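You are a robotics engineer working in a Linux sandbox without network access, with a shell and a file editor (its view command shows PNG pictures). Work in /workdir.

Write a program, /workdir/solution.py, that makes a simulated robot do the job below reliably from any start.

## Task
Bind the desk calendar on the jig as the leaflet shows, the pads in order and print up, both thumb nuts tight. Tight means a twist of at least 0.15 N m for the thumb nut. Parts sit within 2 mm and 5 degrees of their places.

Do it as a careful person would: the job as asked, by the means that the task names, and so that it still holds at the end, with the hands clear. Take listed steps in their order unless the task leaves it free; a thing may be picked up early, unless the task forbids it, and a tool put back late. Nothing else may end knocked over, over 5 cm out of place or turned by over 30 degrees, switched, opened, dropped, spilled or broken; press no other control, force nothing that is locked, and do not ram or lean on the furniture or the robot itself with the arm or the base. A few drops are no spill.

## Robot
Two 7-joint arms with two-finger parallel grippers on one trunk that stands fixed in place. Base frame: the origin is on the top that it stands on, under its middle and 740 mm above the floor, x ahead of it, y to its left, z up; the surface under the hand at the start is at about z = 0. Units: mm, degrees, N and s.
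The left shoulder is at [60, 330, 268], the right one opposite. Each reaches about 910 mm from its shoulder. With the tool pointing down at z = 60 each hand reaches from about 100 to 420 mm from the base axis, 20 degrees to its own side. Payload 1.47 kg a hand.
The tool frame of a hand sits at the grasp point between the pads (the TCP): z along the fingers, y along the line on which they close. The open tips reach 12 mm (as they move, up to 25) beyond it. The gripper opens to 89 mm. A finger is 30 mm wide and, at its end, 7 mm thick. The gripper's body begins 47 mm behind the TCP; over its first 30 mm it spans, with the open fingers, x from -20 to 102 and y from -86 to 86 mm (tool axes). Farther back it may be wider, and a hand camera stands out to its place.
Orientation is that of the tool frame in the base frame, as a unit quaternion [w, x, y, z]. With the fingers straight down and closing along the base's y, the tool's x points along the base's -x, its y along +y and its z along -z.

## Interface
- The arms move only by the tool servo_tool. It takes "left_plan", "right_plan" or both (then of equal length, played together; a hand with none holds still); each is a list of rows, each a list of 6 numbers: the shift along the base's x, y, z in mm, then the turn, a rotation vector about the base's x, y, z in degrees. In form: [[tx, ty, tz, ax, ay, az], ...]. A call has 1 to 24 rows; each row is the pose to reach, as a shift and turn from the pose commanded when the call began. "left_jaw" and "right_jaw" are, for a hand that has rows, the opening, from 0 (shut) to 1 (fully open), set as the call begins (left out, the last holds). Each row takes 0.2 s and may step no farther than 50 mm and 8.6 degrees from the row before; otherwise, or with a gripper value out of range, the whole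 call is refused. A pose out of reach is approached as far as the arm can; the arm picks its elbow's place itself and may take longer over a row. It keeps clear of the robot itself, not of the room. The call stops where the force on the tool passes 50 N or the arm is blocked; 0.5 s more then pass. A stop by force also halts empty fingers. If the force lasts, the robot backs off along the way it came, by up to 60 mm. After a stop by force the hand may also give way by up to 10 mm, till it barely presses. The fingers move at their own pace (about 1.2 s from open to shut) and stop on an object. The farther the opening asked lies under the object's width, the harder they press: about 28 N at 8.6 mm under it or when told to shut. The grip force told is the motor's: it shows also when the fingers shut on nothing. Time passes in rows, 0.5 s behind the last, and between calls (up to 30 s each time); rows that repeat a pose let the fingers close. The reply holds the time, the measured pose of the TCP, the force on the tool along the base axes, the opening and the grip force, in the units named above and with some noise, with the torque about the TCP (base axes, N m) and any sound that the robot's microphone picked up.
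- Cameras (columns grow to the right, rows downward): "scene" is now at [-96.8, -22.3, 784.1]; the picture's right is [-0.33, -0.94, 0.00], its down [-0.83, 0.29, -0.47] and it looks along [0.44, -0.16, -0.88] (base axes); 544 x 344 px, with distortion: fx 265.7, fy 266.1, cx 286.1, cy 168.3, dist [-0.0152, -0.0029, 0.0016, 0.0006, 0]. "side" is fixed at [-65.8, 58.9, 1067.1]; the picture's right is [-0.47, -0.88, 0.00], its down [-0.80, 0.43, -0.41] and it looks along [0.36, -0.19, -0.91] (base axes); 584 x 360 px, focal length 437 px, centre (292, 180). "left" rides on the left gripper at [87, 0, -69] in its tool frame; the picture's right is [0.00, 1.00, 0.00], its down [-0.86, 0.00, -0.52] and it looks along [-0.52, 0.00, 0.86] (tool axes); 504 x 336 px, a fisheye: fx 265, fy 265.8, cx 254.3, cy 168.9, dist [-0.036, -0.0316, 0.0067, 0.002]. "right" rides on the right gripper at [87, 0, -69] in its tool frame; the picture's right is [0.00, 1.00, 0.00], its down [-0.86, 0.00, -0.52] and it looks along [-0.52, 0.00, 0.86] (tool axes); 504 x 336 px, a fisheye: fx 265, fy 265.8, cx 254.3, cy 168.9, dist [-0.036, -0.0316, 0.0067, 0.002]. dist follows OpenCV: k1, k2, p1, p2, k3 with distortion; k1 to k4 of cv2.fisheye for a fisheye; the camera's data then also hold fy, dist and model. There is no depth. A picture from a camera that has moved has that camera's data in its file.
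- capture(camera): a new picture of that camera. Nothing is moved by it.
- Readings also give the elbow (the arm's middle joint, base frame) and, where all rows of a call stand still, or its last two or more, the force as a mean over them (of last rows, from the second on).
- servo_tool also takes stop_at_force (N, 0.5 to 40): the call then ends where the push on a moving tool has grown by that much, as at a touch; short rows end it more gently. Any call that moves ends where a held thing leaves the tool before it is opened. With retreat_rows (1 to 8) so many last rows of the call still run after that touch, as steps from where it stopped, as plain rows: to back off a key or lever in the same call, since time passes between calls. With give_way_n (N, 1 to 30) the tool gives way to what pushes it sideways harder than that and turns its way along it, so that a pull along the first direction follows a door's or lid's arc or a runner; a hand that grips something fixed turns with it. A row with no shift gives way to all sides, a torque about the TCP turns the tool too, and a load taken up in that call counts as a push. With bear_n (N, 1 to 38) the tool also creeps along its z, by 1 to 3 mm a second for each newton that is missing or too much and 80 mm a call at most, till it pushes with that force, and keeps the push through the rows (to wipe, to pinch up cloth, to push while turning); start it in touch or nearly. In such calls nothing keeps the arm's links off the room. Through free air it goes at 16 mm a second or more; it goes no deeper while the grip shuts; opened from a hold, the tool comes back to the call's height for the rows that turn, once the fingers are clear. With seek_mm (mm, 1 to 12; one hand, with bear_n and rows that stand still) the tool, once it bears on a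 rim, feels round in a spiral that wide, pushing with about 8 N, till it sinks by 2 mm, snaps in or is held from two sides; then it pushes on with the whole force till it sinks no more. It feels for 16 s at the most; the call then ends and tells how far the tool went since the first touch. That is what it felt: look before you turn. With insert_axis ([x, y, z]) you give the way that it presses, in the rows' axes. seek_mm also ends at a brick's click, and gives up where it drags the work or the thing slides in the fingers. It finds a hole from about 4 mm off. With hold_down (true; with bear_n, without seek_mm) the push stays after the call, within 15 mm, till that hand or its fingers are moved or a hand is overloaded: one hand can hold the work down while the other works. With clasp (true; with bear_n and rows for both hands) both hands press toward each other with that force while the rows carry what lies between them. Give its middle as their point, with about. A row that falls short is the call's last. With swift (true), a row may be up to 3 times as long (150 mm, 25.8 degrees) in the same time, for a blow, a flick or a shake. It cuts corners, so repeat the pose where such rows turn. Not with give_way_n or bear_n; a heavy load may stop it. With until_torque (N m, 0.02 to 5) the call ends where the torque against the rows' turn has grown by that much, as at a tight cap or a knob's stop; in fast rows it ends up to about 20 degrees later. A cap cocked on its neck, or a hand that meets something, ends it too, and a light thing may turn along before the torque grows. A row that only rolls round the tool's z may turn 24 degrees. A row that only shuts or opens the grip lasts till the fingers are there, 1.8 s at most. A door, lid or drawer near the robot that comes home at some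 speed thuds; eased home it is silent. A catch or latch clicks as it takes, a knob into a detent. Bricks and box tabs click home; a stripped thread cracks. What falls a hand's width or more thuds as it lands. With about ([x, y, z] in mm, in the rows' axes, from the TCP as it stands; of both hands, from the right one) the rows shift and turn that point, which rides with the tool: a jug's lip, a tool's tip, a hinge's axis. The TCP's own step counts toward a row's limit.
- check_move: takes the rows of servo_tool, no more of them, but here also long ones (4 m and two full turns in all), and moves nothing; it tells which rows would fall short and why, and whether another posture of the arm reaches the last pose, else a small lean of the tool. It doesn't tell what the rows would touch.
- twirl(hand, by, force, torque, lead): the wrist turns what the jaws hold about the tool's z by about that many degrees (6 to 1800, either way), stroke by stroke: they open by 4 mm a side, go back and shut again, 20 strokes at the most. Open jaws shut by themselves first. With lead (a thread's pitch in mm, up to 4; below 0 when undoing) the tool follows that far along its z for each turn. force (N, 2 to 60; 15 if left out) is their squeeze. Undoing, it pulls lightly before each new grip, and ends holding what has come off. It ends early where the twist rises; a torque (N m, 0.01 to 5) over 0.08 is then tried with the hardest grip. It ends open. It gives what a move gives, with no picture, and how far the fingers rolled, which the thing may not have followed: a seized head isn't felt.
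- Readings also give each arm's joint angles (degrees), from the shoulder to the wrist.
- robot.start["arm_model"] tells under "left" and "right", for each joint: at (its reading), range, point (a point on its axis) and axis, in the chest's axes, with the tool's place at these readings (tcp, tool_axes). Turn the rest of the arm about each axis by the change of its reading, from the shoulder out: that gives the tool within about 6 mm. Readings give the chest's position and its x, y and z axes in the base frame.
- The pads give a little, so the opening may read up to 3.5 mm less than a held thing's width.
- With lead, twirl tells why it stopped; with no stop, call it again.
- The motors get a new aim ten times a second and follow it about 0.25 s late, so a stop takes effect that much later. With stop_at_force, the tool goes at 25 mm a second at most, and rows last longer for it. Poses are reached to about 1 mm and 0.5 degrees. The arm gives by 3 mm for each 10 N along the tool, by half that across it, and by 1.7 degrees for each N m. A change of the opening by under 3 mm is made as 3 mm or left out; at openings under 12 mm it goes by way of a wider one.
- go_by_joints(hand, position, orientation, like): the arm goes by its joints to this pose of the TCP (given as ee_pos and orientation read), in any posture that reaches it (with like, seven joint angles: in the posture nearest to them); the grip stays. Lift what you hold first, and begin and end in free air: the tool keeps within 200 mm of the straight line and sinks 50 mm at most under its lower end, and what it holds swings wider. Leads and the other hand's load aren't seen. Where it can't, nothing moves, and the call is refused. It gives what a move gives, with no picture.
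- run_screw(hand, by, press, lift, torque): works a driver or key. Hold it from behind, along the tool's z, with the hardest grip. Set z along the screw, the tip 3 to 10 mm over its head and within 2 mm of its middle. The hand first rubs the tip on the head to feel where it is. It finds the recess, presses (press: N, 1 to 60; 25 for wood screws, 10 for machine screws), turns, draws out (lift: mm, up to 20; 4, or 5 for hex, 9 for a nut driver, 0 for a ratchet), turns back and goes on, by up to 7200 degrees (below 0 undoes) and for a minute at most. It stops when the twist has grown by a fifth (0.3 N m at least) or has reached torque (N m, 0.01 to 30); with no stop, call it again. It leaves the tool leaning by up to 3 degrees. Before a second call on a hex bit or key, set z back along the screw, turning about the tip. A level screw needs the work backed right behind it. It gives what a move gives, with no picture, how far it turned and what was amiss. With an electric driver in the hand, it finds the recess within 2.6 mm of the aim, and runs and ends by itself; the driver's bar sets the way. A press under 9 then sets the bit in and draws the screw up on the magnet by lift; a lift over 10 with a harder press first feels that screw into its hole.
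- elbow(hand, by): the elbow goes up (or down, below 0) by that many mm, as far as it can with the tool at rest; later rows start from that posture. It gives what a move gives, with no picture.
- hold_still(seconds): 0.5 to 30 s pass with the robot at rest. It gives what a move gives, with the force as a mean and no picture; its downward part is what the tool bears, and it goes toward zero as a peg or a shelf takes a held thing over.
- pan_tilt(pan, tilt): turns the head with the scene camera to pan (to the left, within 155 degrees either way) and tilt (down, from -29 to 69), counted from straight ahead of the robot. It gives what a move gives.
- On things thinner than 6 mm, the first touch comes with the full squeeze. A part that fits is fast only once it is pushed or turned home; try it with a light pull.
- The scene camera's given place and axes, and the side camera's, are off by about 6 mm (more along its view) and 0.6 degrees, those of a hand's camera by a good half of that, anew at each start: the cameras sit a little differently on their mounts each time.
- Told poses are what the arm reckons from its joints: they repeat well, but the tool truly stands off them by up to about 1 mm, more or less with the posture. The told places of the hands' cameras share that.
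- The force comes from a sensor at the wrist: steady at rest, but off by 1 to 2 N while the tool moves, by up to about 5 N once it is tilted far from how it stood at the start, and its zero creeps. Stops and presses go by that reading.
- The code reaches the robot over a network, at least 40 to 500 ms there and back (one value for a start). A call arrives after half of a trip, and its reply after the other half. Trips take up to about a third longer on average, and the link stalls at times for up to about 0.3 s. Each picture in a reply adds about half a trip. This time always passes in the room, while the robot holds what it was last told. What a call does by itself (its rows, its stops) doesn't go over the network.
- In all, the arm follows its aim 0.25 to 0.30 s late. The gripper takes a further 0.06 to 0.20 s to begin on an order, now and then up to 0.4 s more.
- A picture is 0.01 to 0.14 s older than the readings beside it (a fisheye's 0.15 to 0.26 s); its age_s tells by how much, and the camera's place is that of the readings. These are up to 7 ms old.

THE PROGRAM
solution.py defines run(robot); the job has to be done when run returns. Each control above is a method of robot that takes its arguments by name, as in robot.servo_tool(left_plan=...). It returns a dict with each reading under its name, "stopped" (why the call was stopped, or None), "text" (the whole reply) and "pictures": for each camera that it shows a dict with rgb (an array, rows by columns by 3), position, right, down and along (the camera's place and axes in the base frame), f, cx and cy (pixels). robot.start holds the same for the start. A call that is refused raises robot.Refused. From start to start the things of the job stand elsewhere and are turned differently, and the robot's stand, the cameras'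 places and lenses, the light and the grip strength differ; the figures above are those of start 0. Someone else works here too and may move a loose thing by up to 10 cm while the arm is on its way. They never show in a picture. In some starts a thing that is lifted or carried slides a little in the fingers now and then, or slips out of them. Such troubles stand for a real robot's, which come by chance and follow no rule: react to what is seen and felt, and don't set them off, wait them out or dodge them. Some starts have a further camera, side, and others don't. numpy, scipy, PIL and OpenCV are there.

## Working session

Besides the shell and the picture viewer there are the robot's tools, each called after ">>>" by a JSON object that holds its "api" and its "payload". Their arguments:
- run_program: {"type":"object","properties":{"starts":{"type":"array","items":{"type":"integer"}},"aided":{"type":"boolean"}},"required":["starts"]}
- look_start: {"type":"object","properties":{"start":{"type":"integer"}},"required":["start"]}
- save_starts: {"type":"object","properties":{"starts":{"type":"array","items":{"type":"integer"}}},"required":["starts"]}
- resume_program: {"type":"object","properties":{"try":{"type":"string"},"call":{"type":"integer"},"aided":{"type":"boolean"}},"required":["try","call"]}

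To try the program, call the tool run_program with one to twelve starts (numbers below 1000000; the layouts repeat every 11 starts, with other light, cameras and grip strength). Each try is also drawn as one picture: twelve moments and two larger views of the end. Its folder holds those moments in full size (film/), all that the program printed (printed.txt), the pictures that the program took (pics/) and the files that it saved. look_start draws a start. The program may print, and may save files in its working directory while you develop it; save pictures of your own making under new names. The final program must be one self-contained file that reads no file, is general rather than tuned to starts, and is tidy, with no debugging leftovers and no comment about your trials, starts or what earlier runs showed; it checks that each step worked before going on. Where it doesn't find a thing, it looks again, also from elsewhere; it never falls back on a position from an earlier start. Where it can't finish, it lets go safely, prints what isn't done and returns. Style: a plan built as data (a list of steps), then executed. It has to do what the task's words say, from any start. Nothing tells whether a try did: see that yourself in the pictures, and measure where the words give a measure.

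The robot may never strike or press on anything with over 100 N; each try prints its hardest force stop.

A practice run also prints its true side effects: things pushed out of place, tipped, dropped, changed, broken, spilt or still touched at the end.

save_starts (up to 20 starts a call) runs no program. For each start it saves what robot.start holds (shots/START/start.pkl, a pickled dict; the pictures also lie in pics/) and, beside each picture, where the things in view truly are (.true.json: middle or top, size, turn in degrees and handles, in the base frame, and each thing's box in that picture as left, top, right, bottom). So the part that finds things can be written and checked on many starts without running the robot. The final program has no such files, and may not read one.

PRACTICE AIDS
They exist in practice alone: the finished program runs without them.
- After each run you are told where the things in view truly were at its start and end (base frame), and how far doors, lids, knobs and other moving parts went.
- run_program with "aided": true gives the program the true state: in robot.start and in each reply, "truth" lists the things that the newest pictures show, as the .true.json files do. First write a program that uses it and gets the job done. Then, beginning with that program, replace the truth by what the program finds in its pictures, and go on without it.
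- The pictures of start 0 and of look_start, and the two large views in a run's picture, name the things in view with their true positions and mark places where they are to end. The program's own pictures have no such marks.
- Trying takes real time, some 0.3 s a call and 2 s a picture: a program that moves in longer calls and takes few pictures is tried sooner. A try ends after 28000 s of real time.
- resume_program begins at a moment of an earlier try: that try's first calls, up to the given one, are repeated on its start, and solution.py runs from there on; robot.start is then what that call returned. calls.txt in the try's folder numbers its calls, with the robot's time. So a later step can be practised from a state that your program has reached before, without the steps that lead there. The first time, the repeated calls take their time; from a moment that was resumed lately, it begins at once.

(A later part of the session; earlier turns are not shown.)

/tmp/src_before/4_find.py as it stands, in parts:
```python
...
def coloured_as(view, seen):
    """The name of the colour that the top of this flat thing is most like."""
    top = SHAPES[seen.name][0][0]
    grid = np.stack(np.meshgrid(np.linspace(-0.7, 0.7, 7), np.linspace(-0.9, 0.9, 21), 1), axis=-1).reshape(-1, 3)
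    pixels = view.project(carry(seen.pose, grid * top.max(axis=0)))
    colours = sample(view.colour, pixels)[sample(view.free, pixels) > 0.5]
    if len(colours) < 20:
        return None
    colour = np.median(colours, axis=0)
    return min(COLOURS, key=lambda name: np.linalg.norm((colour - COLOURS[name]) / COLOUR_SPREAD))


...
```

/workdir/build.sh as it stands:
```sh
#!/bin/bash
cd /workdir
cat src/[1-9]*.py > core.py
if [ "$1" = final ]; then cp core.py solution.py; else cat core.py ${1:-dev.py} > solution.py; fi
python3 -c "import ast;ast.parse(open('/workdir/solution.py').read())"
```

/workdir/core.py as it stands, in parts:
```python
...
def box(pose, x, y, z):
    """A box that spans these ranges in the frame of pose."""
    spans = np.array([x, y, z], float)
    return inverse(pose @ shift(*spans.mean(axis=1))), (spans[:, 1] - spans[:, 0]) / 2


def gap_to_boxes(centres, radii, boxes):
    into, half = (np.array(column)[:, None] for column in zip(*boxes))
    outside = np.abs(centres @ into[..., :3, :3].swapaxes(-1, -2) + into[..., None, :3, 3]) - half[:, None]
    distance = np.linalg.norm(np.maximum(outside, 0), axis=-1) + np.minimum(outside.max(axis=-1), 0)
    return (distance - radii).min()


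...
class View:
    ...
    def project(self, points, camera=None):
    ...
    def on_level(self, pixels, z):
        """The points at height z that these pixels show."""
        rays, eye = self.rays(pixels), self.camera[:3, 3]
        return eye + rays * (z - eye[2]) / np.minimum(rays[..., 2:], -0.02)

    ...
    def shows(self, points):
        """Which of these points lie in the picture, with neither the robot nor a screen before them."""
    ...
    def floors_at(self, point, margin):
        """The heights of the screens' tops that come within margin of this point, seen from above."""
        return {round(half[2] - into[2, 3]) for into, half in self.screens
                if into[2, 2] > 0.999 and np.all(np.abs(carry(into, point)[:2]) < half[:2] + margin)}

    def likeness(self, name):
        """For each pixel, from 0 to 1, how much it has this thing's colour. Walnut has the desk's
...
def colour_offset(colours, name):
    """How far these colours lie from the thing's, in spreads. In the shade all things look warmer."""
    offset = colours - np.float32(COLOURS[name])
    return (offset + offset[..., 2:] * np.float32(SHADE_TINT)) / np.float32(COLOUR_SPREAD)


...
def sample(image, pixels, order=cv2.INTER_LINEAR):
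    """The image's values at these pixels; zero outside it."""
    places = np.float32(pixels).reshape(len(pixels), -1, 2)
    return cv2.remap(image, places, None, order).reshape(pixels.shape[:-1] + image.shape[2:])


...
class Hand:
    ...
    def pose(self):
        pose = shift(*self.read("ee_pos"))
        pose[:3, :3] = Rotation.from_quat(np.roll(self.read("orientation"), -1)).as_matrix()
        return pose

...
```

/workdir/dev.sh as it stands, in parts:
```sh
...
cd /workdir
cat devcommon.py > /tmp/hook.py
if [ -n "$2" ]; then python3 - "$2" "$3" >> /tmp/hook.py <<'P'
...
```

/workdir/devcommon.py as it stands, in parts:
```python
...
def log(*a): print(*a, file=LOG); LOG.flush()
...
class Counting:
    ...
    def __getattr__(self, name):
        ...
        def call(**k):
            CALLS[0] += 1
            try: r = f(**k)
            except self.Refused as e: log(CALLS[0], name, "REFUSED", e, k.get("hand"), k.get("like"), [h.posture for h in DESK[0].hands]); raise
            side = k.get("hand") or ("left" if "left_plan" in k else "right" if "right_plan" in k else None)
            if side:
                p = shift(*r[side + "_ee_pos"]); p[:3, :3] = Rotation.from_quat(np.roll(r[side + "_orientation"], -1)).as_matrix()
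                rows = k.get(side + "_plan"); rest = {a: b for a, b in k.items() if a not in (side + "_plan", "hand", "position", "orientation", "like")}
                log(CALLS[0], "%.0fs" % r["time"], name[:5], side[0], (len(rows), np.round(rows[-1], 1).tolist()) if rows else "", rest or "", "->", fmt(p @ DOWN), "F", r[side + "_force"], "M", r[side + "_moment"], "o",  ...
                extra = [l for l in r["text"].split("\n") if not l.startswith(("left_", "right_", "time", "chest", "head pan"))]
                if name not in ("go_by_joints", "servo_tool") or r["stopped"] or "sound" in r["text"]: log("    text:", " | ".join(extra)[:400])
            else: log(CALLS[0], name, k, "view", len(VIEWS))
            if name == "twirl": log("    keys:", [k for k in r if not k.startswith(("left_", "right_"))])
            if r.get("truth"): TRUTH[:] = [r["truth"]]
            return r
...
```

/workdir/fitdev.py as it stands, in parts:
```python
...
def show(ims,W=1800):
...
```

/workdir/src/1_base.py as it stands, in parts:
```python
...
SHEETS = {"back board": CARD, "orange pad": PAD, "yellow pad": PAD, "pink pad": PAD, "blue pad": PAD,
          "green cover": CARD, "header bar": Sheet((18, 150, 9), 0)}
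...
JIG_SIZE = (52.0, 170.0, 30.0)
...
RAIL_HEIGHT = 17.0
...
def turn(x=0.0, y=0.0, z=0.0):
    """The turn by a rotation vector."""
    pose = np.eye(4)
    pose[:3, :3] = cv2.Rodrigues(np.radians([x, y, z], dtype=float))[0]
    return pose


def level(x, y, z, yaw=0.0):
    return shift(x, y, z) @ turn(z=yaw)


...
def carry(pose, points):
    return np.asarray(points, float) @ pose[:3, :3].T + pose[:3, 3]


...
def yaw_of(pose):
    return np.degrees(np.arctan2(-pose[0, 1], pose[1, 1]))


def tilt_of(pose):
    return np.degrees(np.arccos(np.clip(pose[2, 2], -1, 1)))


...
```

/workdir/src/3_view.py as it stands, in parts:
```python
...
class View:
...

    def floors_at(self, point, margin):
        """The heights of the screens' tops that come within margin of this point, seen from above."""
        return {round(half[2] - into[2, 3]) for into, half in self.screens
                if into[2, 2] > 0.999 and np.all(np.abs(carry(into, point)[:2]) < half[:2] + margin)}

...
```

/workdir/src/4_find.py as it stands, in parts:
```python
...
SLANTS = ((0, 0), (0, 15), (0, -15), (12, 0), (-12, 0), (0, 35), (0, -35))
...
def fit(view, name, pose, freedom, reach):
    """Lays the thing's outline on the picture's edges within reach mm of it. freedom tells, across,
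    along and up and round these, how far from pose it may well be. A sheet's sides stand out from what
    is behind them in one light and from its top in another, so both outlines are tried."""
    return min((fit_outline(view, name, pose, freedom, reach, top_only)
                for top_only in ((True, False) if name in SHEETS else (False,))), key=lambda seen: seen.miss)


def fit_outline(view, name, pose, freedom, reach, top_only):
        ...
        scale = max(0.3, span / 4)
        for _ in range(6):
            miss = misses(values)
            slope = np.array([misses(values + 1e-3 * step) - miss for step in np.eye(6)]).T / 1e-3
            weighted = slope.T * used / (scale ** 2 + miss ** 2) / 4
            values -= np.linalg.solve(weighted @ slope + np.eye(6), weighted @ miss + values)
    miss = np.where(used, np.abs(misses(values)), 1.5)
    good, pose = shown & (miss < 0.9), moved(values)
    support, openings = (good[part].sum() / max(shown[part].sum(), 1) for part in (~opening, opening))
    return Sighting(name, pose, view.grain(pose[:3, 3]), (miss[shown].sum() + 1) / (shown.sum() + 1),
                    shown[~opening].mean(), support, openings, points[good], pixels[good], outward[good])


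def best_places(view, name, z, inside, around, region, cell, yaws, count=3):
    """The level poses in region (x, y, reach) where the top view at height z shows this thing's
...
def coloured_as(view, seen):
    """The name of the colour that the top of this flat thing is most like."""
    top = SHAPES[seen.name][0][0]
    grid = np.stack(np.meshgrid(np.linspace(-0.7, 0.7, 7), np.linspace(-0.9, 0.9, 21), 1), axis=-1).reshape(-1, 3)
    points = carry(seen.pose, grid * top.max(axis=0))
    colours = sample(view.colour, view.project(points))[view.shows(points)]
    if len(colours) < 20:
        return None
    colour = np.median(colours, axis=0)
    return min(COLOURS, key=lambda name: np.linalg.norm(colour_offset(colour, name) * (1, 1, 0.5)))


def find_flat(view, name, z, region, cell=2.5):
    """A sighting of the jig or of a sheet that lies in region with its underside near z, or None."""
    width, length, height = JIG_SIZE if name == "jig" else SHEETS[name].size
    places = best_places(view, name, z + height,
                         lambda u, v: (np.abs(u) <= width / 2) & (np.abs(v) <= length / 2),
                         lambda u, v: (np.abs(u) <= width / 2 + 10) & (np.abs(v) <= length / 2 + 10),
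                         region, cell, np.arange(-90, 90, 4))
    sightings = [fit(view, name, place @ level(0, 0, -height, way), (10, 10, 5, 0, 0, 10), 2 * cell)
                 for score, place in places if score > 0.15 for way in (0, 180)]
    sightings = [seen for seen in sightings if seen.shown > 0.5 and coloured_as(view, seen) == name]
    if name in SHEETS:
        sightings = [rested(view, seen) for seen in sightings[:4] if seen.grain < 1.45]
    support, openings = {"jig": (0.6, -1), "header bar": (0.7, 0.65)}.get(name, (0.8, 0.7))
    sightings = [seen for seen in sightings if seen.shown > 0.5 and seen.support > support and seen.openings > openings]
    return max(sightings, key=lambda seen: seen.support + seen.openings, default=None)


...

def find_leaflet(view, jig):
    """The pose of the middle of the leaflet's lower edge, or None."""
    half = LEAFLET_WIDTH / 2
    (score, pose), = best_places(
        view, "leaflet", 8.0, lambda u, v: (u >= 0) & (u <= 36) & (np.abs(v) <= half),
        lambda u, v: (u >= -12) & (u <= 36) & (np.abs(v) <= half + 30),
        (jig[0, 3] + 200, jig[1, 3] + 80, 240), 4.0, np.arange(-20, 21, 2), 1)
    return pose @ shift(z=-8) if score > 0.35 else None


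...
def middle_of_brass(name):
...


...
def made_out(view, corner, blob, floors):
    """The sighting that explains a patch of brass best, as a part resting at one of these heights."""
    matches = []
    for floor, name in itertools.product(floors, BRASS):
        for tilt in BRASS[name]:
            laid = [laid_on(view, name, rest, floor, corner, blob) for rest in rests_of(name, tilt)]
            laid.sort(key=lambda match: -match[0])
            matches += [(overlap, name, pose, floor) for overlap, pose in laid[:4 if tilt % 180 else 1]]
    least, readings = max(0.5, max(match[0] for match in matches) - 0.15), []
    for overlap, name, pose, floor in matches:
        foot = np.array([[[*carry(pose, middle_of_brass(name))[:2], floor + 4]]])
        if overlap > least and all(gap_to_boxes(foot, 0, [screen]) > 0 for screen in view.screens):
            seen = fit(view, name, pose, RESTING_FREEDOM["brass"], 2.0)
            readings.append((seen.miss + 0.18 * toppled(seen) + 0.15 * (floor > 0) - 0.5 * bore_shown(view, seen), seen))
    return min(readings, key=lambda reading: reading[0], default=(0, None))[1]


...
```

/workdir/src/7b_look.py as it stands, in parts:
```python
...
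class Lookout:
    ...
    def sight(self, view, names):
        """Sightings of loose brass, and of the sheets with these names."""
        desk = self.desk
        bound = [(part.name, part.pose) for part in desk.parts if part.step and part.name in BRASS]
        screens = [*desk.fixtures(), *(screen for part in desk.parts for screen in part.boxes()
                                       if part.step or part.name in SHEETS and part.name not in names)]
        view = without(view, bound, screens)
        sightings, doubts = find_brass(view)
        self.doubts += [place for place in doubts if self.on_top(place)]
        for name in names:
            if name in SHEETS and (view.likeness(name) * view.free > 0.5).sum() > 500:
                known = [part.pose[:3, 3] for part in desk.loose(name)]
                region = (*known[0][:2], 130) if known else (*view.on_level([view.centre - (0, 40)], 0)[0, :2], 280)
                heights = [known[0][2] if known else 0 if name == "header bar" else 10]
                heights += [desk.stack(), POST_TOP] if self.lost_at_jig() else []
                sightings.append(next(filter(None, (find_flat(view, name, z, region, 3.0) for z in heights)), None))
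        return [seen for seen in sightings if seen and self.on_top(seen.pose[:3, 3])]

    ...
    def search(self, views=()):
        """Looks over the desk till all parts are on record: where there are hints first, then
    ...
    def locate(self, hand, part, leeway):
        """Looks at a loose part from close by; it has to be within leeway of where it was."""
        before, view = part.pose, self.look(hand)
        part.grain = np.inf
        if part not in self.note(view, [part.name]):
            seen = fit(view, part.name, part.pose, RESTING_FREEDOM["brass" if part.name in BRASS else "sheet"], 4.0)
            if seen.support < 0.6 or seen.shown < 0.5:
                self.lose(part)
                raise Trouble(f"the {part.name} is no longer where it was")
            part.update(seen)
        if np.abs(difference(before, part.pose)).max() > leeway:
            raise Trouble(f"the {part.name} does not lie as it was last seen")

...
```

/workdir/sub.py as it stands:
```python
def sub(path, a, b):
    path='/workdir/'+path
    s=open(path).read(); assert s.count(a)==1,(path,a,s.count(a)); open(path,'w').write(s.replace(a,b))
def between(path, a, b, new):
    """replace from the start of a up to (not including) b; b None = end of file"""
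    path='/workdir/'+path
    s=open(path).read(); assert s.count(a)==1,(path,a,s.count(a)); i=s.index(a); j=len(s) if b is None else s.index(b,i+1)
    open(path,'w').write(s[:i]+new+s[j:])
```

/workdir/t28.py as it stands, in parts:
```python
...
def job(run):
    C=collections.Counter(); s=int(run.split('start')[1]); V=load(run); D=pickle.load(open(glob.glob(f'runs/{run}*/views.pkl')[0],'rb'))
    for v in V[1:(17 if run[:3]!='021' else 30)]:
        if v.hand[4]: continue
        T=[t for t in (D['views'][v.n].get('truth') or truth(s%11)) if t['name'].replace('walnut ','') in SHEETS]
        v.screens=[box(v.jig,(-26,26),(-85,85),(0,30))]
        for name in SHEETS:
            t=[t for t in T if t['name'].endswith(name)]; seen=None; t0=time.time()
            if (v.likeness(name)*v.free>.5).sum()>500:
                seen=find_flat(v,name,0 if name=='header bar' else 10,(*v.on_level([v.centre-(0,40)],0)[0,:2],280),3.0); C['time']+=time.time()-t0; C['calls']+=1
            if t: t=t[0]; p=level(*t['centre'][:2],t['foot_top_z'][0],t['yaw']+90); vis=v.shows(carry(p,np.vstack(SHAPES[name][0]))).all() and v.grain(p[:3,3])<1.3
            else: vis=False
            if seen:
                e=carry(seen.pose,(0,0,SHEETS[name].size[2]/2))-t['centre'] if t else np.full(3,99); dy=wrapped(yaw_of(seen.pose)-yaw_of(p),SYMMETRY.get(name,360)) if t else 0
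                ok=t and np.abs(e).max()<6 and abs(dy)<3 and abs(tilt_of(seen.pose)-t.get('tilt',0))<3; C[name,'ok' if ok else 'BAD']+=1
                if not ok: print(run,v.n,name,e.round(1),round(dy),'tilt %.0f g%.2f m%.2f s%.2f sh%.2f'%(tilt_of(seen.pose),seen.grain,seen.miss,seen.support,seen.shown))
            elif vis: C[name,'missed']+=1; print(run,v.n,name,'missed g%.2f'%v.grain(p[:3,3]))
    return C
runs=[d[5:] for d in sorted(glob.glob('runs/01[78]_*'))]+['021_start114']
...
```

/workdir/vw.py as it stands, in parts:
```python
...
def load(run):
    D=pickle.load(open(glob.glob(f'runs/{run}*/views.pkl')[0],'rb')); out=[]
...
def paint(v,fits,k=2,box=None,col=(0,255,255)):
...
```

```bash
cd /workdir; sed -i "s/^runs=.*/runs=sys.argv[1:]/; s/    return C$/    sys.stdout.flush(); return C/" t28.py; export OMP_NUM_THREADS=1 OPENBLAS_NUM_THREADS=1; time python3 t28.py 017_start0 018_start111 018_start117 018_start120
```

```text
017_start0 2 blue pad [-3.8 28.5  4. ] -178 tilt 8 g1.21 m0.27 s0.89 sh0.62
017_start0 4 back board [104.1 267.   -9.2] -9 tilt 36 g0.91 m0.16 s1.00 sh0.84
017_start0 10 back board [ 97.6 321.2  -1. ] -10 tilt 40 g0.96 m0.40 s0.92 sh0.76
017_start0 14 back board [-3.6 34.2 -0.5] -180 tilt 0 g1.39 m0.29 s0.92 sh0.58
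017_start0 16 back board [ 97.4 472.1  -5.8] 170 tilt 33 g1.25 m0.45 s0.84 sh0.87
018_start111 2 back board [ 95.2 266.8   3.1] 15 tilt 30 g0.98 m0.30 s1.00 sh0.94
018_start111 4 back board [101.8 243.6   4. ] -162 tilt 35 g0.83 m0.39 s0.93 sh0.86
018_start111 10 back board [101.7 285.   -0.3] 16 tilt 0 g0.83 m0.58 s0.82 sh0.85
018_start111 16 back board [ 91.3 274.5   4.9] 15 tilt 30 g0.94 m0.19 s1.00 sh0.91
018_start120 4 back board [174.8 257.9  -5.8] 153 tilt 37 g0.88 m0.21 s0.93 sh0.92
018_start120 10 back board [158.3 250.    0.9] 153 tilt 31 g1.02 m0.26 s0.96 sh0.97
018_start120 12 yellow pad [-0.6 -2.3  0. ] 179 tilt 0 g1.35 m0.34 s0.89 sh0.56
018_start117 4 back board [136.7 217.9 -11.6] 10 tilt 36 g0.90 m0.36 s0.89 sh1.00
018_start117 11 header bar missed g0.96
018_start117 12 back board [131.7 235.3  -5.4] 10 tilt 43 g0.85 m0.31 s0.90 sh1.00
018_start117 16 back board [107.  203.8  10.3] 9 tilt 37 g0.72 m0.32 s0.89 sh0.77
[('calls', 257), ('time', 654.4726057052612), (('back board', 'BAD'), 13), (('back board', 'ok'), 8), (('blue pad', 'BAD'), 1), (('blue pad', 'ok'), 11), (('header bar', 'missed'), 1), (('header bar', 'ok'), 43), (('yellow pad', 'BAD'), 1), (('yellow pad', 'ok'), 3)]
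real	5m43.349s
user	10m32.230s
sys	0m2.221s
```

```bash
cd /workdir; cat > /tmp/e.py <<'E'
from sub import *
sub('src/4_find.py','''    points = carry(seen.pose, grid * top.max(axis=0))
    colours = sample(view.colour, view.project(points))[view.shows(points)]
''','''    pixels = view.project(carry(seen.pose, grid * top.max(axis=0)))
    colours = sample(view.colour, pixels)[sample(view.free, pixels) > 0.5]
''')
between('src/4_find.py','def find_flat(','def find_leaflet(','''def find_flat(view, name, z, region, cell=2.5, fallen=False):
    """A sighting of the jig or of a sheet that lies in region with its underside near z, or None.
    A sheet that has fallen may lie aslant."""
    width, length, height = JIG_SIZE if name == "jig" else SHEETS[name].size
    places = best_places(view, name, z + height,
                         lambda u, v: (np.abs(u) <= width / 2) & (np.abs(v) <= length / 2),
                         lambda u, v: (np.abs(u) <= width / 2 + 10) & (np.abs(v) <= length / 2 + 10),
                         region, cell, np.arange(-90, 90, 4))
    support, openings, grain = {"jig": (0.6, -1, 9), "header bar": (0.7, 0.65, 1.45)}.get(name, (0.8, 0.7, 1.45))

    def plausible(seen):
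        return seen.shown > 0.5 and seen.grain < grain and coloured_as(view, seen) == name

    def best(sightings):
        return max((seen for seen in sightings if seen.support > support and seen.openings > openings and plausible(seen)),
                   key=lambda seen: seen.support + seen.openings, default=None)

    sightings = [fit(view, name, place @ level(0, 0, -height, way), (10, 10, 5, 0, 0, 10), 2 * cell)
                 for score, place in places if score > 0.15 for way in (0, 180)]
    found = best(sightings)
    found = found if found is None or name == "jig" else rested(view, found)
    if fallen and (found is None or found.miss > 0.35):
        slanted = best(aslant(view, seen) for seen in list(filter(plausible, sightings))[:2])
        found = slanted if slanted and (found is None or slanted.miss < found.miss - 0.1) else found
    return found


def rested(view, seen):
    """The sighting of a level sheet, set down on whatever lies about that high under it."""
    top, sightings = carry(seen.pose, [(0, 0, SHEETS[seen.name].size[2])]), []
    for floor in {0, RAIL_HEIGHT, *view.floors_at(seen.pose[:3, 3], 30)}:
        if abs(seen.pose[2, 3] - floor) < 7:
            place = view.on_level(view.project(top), top[0, 2] - seen.pose[2, 3] + floor)[0]
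            sightings.append(fit(view, seen.name, level(*place[:2], floor, yaw_of(seen.pose)), (5, 5, 0.3, 0, 0, 3), 2.0))
    return min(sightings or [seen], key=lambda seen: seen.miss)


def aslant(view, seen):
    """The sighting of a sheet that is free to tilt."""
    return min((fit(view, seen.name, seen.pose @ turn(*tilt), (8, 8, 12, 12, 15, 6), 4.0) for tilt in SLANTS),
               key=lambda seen: seen.miss)


''')
sub('src/7b_look.py','''                sightings.append(next(filter(None, (find_flat(view, name, z, region, 3.0) for z in heights)), None))
''','''                tries = (find_flat(view, name, z, region, 3.0, name in desk.lifted) for z in heights)
                sightings.append(next(filter(None, tries), None))
''')
sub('t28.py',",280),3.0)",",280),3.0,True)")
E
python3 /tmp/e.py; ./build.sh final; export OMP_NUM_THREADS=1 OPENBLAS_NUM_THREADS=1; time python3 t28.py 017_start0 018_start111 018_start117 018_start120 021_start114
```

```text
017_start0 2 blue pad [-3.8 28.5  4. ] -178 tilt 8 g1.21 m0.27 s0.89 sh0.62
017_start0 4 back board [104.1 267.   -9.2] -9 tilt 36 g0.91 m0.16 s1.00 sh0.84
017_start0 10 back board [ 97.6 321.2  -1. ] -10 tilt 40 g0.96 m0.40 s0.92 sh0.76
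017_start0 14 back board [-3.6 34.2 -0.5] -180 tilt 0 g1.39 m0.29 s0.92 sh0.58
018_start111 4 back board [101.8 243.6   4. ] -162 tilt 35 g0.83 m0.39 s0.93 sh0.86
018_start111 7 header bar [ -44.9 -151.7   -0.5] 24 tilt 0 g1.04 m0.61 s0.79 sh0.54
018_start111 9 back board [ 97.7 255.4   8.5] 16 tilt 0 g1.22 m0.57 s0.82 sh1.00
018_start120 12 yellow pad [-0.6 -2.3  0. ] 179 tilt 0 g1.35 m0.34 s0.89 sh0.56
018_start120 12 header bar [1.2 1.5 2.3] -1 tilt 7 g0.77 m0.20 s0.98 sh0.88
018_start117 2 blue pad [ 7.6  8.  -7.6] -176 tilt 6 g1.11 m0.33 s0.92 sh0.59
018_start117 6 blue pad [ 2.4 27.5 -3.6] 179 tilt 1 g1.05 m0.32 s0.93 sh0.58
018_start117 11 header bar missed g0.96
021_start114 1 orange pad [ -0.  -17.5  -0.3] 179 tilt 1 g1.08 m0.43 s0.86 sh0.84
021_start114 1 green cover missed g1.30
021_start114 4 back board [-354.3  143.9  -15.4] -175 tilt 28 g1.44 m0.47 s0.86 sh0.84
021_start114 9 pink pad [ -2.5 -33.7   0.7] 179 tilt 1 g1.36 m0.39 s0.92 sh1.00
021_start114 26 header bar [ 6.9  4.1 -2.4] 0 tilt 36 g1.34 m0.12 s1.00 sh0.57
021_start114 27 orange pad missed g0.88
[('calls', 343), ('time', 628.9839124679565), (('back board', 'BAD'), 6), (('back board', 'ok'), 8), (('blue pad', 'BAD'), 3), (('blue pad', 'ok'), 11), (('green cover', 'missed'), 1), (('green cover', 'ok'), 11), (('header bar', 'BAD'), 3), (('header bar', 'missed'), 1), (('header bar', 'ok'), 48), (('orange pad', 'BAD'), 1), (('orange pad', 'missed'), 1), (('orange pad', 'ok'), 13), (('pink pad', 'BAD'), 1), (('pink pad', 'ok'), 8), (('yellow pad', 'BAD'), 1), (('yellow pad', 'ok'), 3)]
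real	6m49.301s
user	10m1.395s
sys	0m2.204s
```

```bash
cd /workdir; cat > /tmp/e.py <<'E'
from sub import *
sub('src/4_find.py','''max(shown[part].sum(), 1) for part''','''max(shown[part].sum(), 12) for part''')
sub('src/4_find.py','''        return seen.shown > 0.5 and seen.grain < grain and coloured_as(view, seen) == name
''','''        return (seen.shown > 0.5 and seen.grain < grain and coloured_as(view, seen) == name
                and view.has_room_at(carry(seen.pose, (0, 0, height + 3))))
''')
sub('src/4_find.py','''        foot = np.array([[[*carry(pose, middle_of_brass(name))[:2], floor + 4]]])
        if overlap > least and all(gap_to_boxes(foot, 0, [screen]) > 0 for screen in view.screens):
''','''        if overlap > least and view.has_room_at((*carry(pose, middle_of_brass(name))[:2], floor + 4)):
''')
sub('src/3_view.py','''    def floors_at(''','''    def has_room_at(self, point):
        """Whether this point lies above the desk and within no screen."""
        return point[2] > 0 and all(np.any(np.abs(carry(into, point)) > half) for into, half in self.screens)

    def floors_at(''')
E
python3 /tmp/e.py; ./build.sh final; cat > t29.py <<'E'
from vw import *
for run,n,name in (('021',27,'orange pad'),('021',1,'green cover'),('018_start117',11,'header bar'),('018_start111',7,'header bar'),('018_start111',4,'back board'),('018_start111',9,'back board'),('021',4,'back board'),('017_start0',10,'back board')):
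    v=load(run)[n]; v.screens=[box(v.jig,(-26,26),(-85,85),(0,30))]
    f0=core.fit; L=[]
    def f(*a): s=f0(*a); L.append(s); return s
    core.fit=f; r=find_flat(v,name,0 if name=='header bar' else 10,(*v.on_level([v.centre-(0,40)],0)[0,:2],280),3.0,True); core.fit=f0
    print(run,n,name,'->',r and (r.pose[:3,3].round(),round(tilt_of(r.pose))))
    if not r and 'back' not in name:
        for s in sorted(L,key=lambda s:s.miss)[:3]: print('    ',s.pose[:3,3].round(),round(tilt_of(s.pose)),'m%.2f s%.2f o%.2f sh%.2f g%.2f'%(s.miss,s.support,s.openings,s.shown,s.grain),coloured_as(v,s))
E
python3 t29.py
```

```text
021 27 orange pad -> None
     [332. 158.  18.] 15 m0.58 s0.73 o0.60 sh1.00 g0.84 orange pad
     [334. 160.  13.] 17 m0.62 s0.73 o0.50 sh1.00 g0.86 orange pad
     [332. 158.  11.] 5 m0.64 s0.67 o0.60 sh1.00 g0.86 orange pad
021 1 green cover -> None
     [446. 207.  17.] 0 m0.60 s0.77 o0.62 sh1.00 g1.20 green cover
     [446. 207.  16.] 0 m0.60 s0.80 o0.29 sh1.00 g1.21 green cover
     [472. 249.  11.] 11 m0.65 s0.66 o0.83 sh1.00 g1.39 leaflet
018_start117 11 header bar -> None
     [ 449. -123.    1.] 0 m0.22 s0.99 o0.92 sh1.00 g0.96 pink pad
     [ 449. -123.    1.] 0 m0.23 s0.98 o0.92 sh1.00 g0.96 pink pad
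     [ 423. -117.    2.] 0 m0.48 s0.90 o0.17 sh0.86 g0.95 pink pad
018_start111 7 header bar -> None
     [ 312. -184.    0.] 0 m0.57 s0.85 o0.08 sh0.49 g1.05 header bar
     [ 312. -154.    0.] 0 m0.60 s0.79 o0.33 sh0.54 g1.03 header bar
     [ 312. -152.    2.] 0 m0.63 s0.79 o0.33 sh0.55 g1.03 header bar
018_start111 4 back board -> (array([ 430., -220.,   22.]), 35)
018_start111 9 back board -> (array([ 427., -209.,   26.]), 0)
021 4 back board -> (array([ -56., -247.,    2.]), 28)
017_start0 10 back board -> (array([ 442., -135.,   17.]), 40)
```

```bash
cd /workdir; python3 - <<'E'
from sub import *
sub('src/4_find.py','''(8, 8, 12, 12, 15, 6), 4.0) for tilt''','''(8, 8, 12, 12, 15, 6), 8.0) for tilt''')
sub('src/4_find.py','''colour_offset(colour, name) * (1, 1, 0.5)))''','''colour_offset(colour, name)))''')
E
./build.sh final; cat > t29.py <<'E'
from vw import *
ims=[]
for run,n,name in (('021',27,'orange pad'),('018_start117',11,'header bar'),('018_start111',4,'back board'),('018_start111',9,'back board'),('017_start0',10,'back board')):
    v=load(run)[n]; v.screens=[box(v.jig,(-26,26),(-85,85),(0,30))]
    r=find_flat(v,name,0 if name=='header bar' else 10,(*v.on_level([v.centre-(0,40)],0)[0,:2],280),3.0,True)
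    print(run,n,name,'->',r and (r.pose[:3,3].round(),round(tilt_of(r.pose)),r.miss,r.support,r.openings))
    if 'back' in name and r: ims.append(paint(v,[(name,r.pose)],1))
show(ims,1560)
E
python3 t29.py
```

```text
021 27 orange pad -> None
018_start117 11 header bar -> (array([ 449., -123.,    0.]), 0, np.float64(0.23870357519941807), np.float64(0.9857142857142858), np.float64(0.9583333333333334))
018_start111 4 back board -> None
018_start111 9 back board -> (array([ 427., -209.,   26.]), 0, np.float64(0.5745874975248721), np.float64(0.8214285714285714), np.float64(0.75))
017_start0 10 back board -> None
```

View /tmp/m.png

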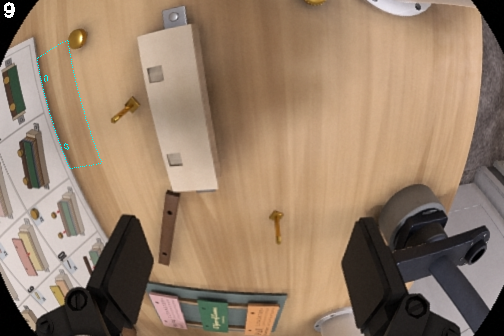

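```bash
cd /workdir; cat > t29.py <<'E'
from vw import *
name='orange pad'; v=load('021')[27]; v.screens=[box(v.jig,(-26,26),(-85,85),(0,30))]
f0=core.fit; L=[]
def f(*a):
    s=f0(*a); L.append(s); print(a[2][:3,3].round(),round(yaw_of(a[2])),round(tilt_of(a[2])),'->',s.pose[:3,3].round(),round(yaw_of(s.pose)),round(tilt_of(s.pose)),'m%.2f s%.2f o%.2f sh%.2f g%.2f'%(s.miss,s.support,s.openings,s.shown,s.grain),coloured_as(v,s)); return s
core.fit=f; r=find_flat(v,name,10,(*v.on_level([v.centre-(0,40)],0)[0,:2],280),3.0,True)
show([paint(v,[(name,min(L,key=lambda s:s.miss).pose)],1.5)],800)
E
python3 t29.py
```

```text
[333. 160.  10.] -22 0 -> [331. 157.  15.] -22 0 m0.75 s0.60 o0.35 sh1.00 g0.85 orange pad
[333. 160.  10.] 158 0 -> [333. 158.  14.] 160 0 m0.79 s0.62 o0.08 sh1.00 g0.86 orange pad
[321. 127.  10.] -22 0 -> [321. 129.  10.] -22 0 m0.89 s0.46 o0.48 sh1.00 g0.80 orange pad
[321. 127.  10.] 158 0 -> [323. 130.   9.] 160 0 m1.00 s0.46 o0.00 sh1.00 g0.81 orange pad
[345. 190.  10.] -22 0 -> [343. 186.  16.] -22 0 m0.93 s0.47 o0.33 sh1.00 g0.92 orange pad
[345. 190.  10.] 158 0 -> [344. 190.  14.] 160 0 m0.93 s0.46 o0.21 sh1.00 g0.94 orange pad
[331. 157.  15.] -22 0 -> [333. 160.  10.] -20 3 m0.66 s0.66 o0.44 sh1.00 g0.87 orange pad
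[331. 157.  15.] -22 15 -> [333. 159.  11.] -21 3 m0.66 s0.66 o0.60 sh1.00 g0.87 orange pad
[331. 157.  15.] -22 15 -> [333. 159.  10.] -21 3 m0.65 s0.66 o0.60 sh1.00 g0.87 orange pad
[331. 157.  15.] -22 12 -> [330. 151.  11.] -20 8 m0.30 s1.00 o0.62 sh1.00 g0.85 orange pad
[331. 157.  15.] -22 12 -> [333. 160.  10.] -20 3 m0.66 s0.66 o0.44 sh1.00 g0.87 orange pad
[331. 157.  15.] -22 35 -> [333. 158.  11.] -20 4 m0.67 s0.66 o0.48 sh1.00 g0.87 orange pad
[331. 157.  15.] -22 35 -> [334. 161.  13.] -20 15 m0.62 s0.74 o0.50 sh1.00 g0.86 orange pad
[333. 158.  14.] 160 0 -> [333. 159.  11.] 160 3 m0.76 s0.69 o0.04 sh1.00 g0.87 orange pad
[333. 158.  14.] 160 15 -> [334. 159.   9.] 160 10 m0.79 s0.61 o0.44 sh1.00 g0.87 orange pad
[333. 158.  14.] 160 15 -> [333. 160.  10.] 160 4 m0.74 s0.65 o0.12 sh1.00 g0.87 orange pad
[333. 158.  14.] 160 12 -> [333. 160.  11.] 160 3 m0.76 s0.65 o0.04 sh1.00 g0.87 orange pad
[333. 158.  14.] 160 12 -> [333. 160.  10.] 160 3 m0.77 s0.66 o0.04 sh1.00 g0.87 orange pad
[333. 158.  14.] 160 35 -> [334. 159.  11.] 160 14 m0.78 s0.69 o0.48 sh1.00 g0.87 orange pad
[333. 158.  14.] 160 35 -> [333. 160.  10.] 160 4 m0.75 s0.65 o0.08 sh1.00 g0.87 orange pad
```

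View /tmp/m.png

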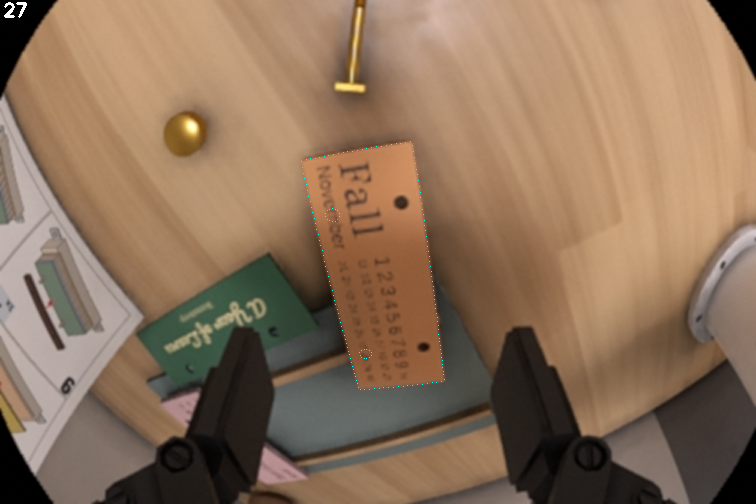

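```bash
cd /workdir; cat > /tmp/e.py <<'E'
from sub import *
between('src/4_find.py','def aslant(','def find_leaflet(','''def aslant(view, seen):
    """The sighting of a sheet that is free to tilt, and to lie the other way round."""
    for turns, reach in ((SLANTS, 8.0), (SLANTS[:5], 4.0), (((0, 0, 0), (0, 0, 180)), 2.0)):
        seen = min((fit(view, seen.name, seen.pose @ turn(*way), (8, 8, 12, 12, 15, 6), reach) for way in turns),
                   key=lambda seen: seen.miss)
    return seen


''')
sub('src/4_find.py','''        slanted = best(aslant(view, seen) for seen in list(filter(plausible, sightings))[:2])
''','''        slanted = best([aslant(view, seen) for seen in itertools.islice(filter(plausible, sightings), 1)])
''')
sub('src/4_find.py','''        return max((seen for seen in sightings if seen.support > support and seen.openings > openings and plausible(seen)),
                   key=lambda seen: seen.support + seen.openings, default=None)
''','''        good = [seen for seen in sightings if seen.support > support and seen.openings > openings and seen.miss < miss]
        return max(filter(plausible, good), key=lambda seen: seen.support + seen.openings, default=None)
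''')
sub('src/4_find.py','''    support, openings, grain = {"jig": (0.6, -1, 9), "header bar": (0.7, 0.65, 1.45)}.get(name, (0.8, 0.7, 1.45))
''','''    support, openings = {"jig": (0.6, -1), "header bar": (0.7, 0.65)}.get(name, (0.8, 0.7))
    miss, grain = (np.inf, np.inf) if name == "jig" else (0.55, 1.45)
''')
sub('t28.py',"for v in V[1:(17 if run[:3]!='021' else 30)]:","for v in (V[1:17] if run[:3]=='017' else V[14:30] if run[:3]=='021' else V[-22:]):")
E
python3 /tmp/e.py; ./build.sh final; export OMP_NUM_THREADS=1 OPENBLAS_NUM_THREADS=1; time python3 t28.py 021_start114 017_start0; python3 - <<'E'
from vw import *
V=load('018_start116')
for v in V[-30:]:
    name='green cover'
    if (v.likeness(name)*v.free>.5).sum()>500:
        r=find_flat(v,name,10,(*v.on_level([v.centre-(0,40)],0)[0,:2],280),3.0,True); print(v.n,r and (r.pose[:3,3].round(),round(yaw_of(r.pose)),round(tilt_of(r.pose)),round(r.miss,2),round(r.grain,2)),end=' | ')
E
```

```text
017_start0 13 header bar missed g1.19
017_start0 14 back board [-3.6 34.2 -0.5] -180 tilt 0 g1.39 m0.29 s0.92 sh0.58
017_start0 15 orange pad [ -0.  -36.2  -5.6] 178 tilt 12 g1.38 m0.34 s0.85 sh0.63
017_start0 16 blue pad [-2.8 23.9  3.3] -2 tilt 6 g1.24 m0.32 s0.89 sh0.67
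021_start114 26 header bar [-0.6 -2.  -1.2] -1 tilt 4 g1.38 m0.12 s1.00 sh0.55
021_start114 27 header bar [264.4 309.7   0.4] 55 tilt 34 g1.40 m0.09 s1.00 sh1.00
[('calls', 115), ('time', 235.04234671592712), (('back board', 'BAD'), 1), (('back board', 'ok'), 1), (('blue pad', 'BAD'), 1), (('blue pad', 'ok'), 2), (('green cover', 'ok'), 8), (('header bar', 'BAD'), 2), (('header bar', 'missed'), 1), (('header bar', 'ok'), 14), (('orange pad', 'BAD'), 1), (('orange pad', 'ok'), 10), (('pink pad', 'ok'), 6)]
224 None | 227 (array([323.,  37.,   8.]), -26, 16, np.float64(0.16), np.float64(1.25)) | 228 None | 232 None | 234 None | 235 (array([323.,  38.,   6.]), -26, 16, np.float64(0.22), np.float64(1.24)) | 238 (array([324.,  38.,   8.]), -26, 17, np.float64(0.19), np.float64(1.15)) | 239 (array([322.,  36.,   9.]), -26, 17, np.float64(0.27), np.float64(1.37)) | 240 (array([325.,  39.,   8.]), -26, 16, np.float64(0.25), np.float64(1.34)) | 241 None | 244 None | 247 (array([323.,  38.,   7.]), -26, 16, np.float64(0.17), np.float64(1.26)) | 248 None | 252 None | 
real	2m4.214s
user	3m34.713s
sys	0m1.163s
```

```bash
cd /workdir; cat > /tmp/e.py <<'E'
from sub import *
sub('src/7b_look.py','''            if seen.support < 0.6 or seen.shown < 0.5:
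''','''            if seen.support < 0.6 or seen.shown < 0.5 or part.name in SHEETS and seen.openings < 0.5:
''')
sub('devcommon.py','''            if name == "twirl": log("    keys:", [k for k in r if not k.startswith(("left_", "right_"))])
''','''            if name == "twirl" and "fingers rolled" not in r:
                log("    KEYS:", [k for k in r if not k.startswith(("left_", "right_"))]); r["fingers rolled"] = float(re.search(r"rolled: (\\S+)", r["text"])[1])
''')
E
python3 /tmp/e.py; ./build.sh final; export OMP_NUM_THREADS=1; timeout 500 python3 t18.py 0 | cut -c1-150; ./dev.sh dev_job.py
```

```text
layout 0
  binding  l  merit 0.95 seat 1.00 real 1.00 J3 0/45 go go go | low38 z35-45 0.7s
  binding  l  merit 1.00 seat 1.00 real 1.00 J3 0/3 go | low5 z35-45 0.2s
  back boa r  merit 0.91 seat 1.00 real 1.00 J3 0/33 go go | low14 z36-96 0.4s
  orange p r  merit 0.88 seat 1.00 real 1.00 J3 0/-13 go go | low19 z34-94 1.4s
  yellow p r  merit 1.00 seat 1.00 real 1.00 J3 0/25 go | low15 z36-96 0.3s
  pink pad l  merit 0.76 seat 1.00 real 1.00 J3 0/32 go go | low19 z36-96 1.1s
  blue pad r  merit 0.86 seat 1.00 real 1.00 J3 0/36 go go | low14 z36-91 0.6s
  green co l  merit 0.85 seat 1.00 real 1.00 J3 0/48 go go | low18 z36-96 0.6s
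  header b l  merit 0.58 seat 1.00 real 1.00 J3 0/-2 go | low6 z77-92 0.2s
  thumb nu l  merit 1.00 seat 1.00 real 1.00 J3 0/20 go | low24 z36-91 1.3s
  thumb nu l  merit 0.64 seat 1.00 real 1.00 J3 0/22 go | low15 z36-91 4.0s
```

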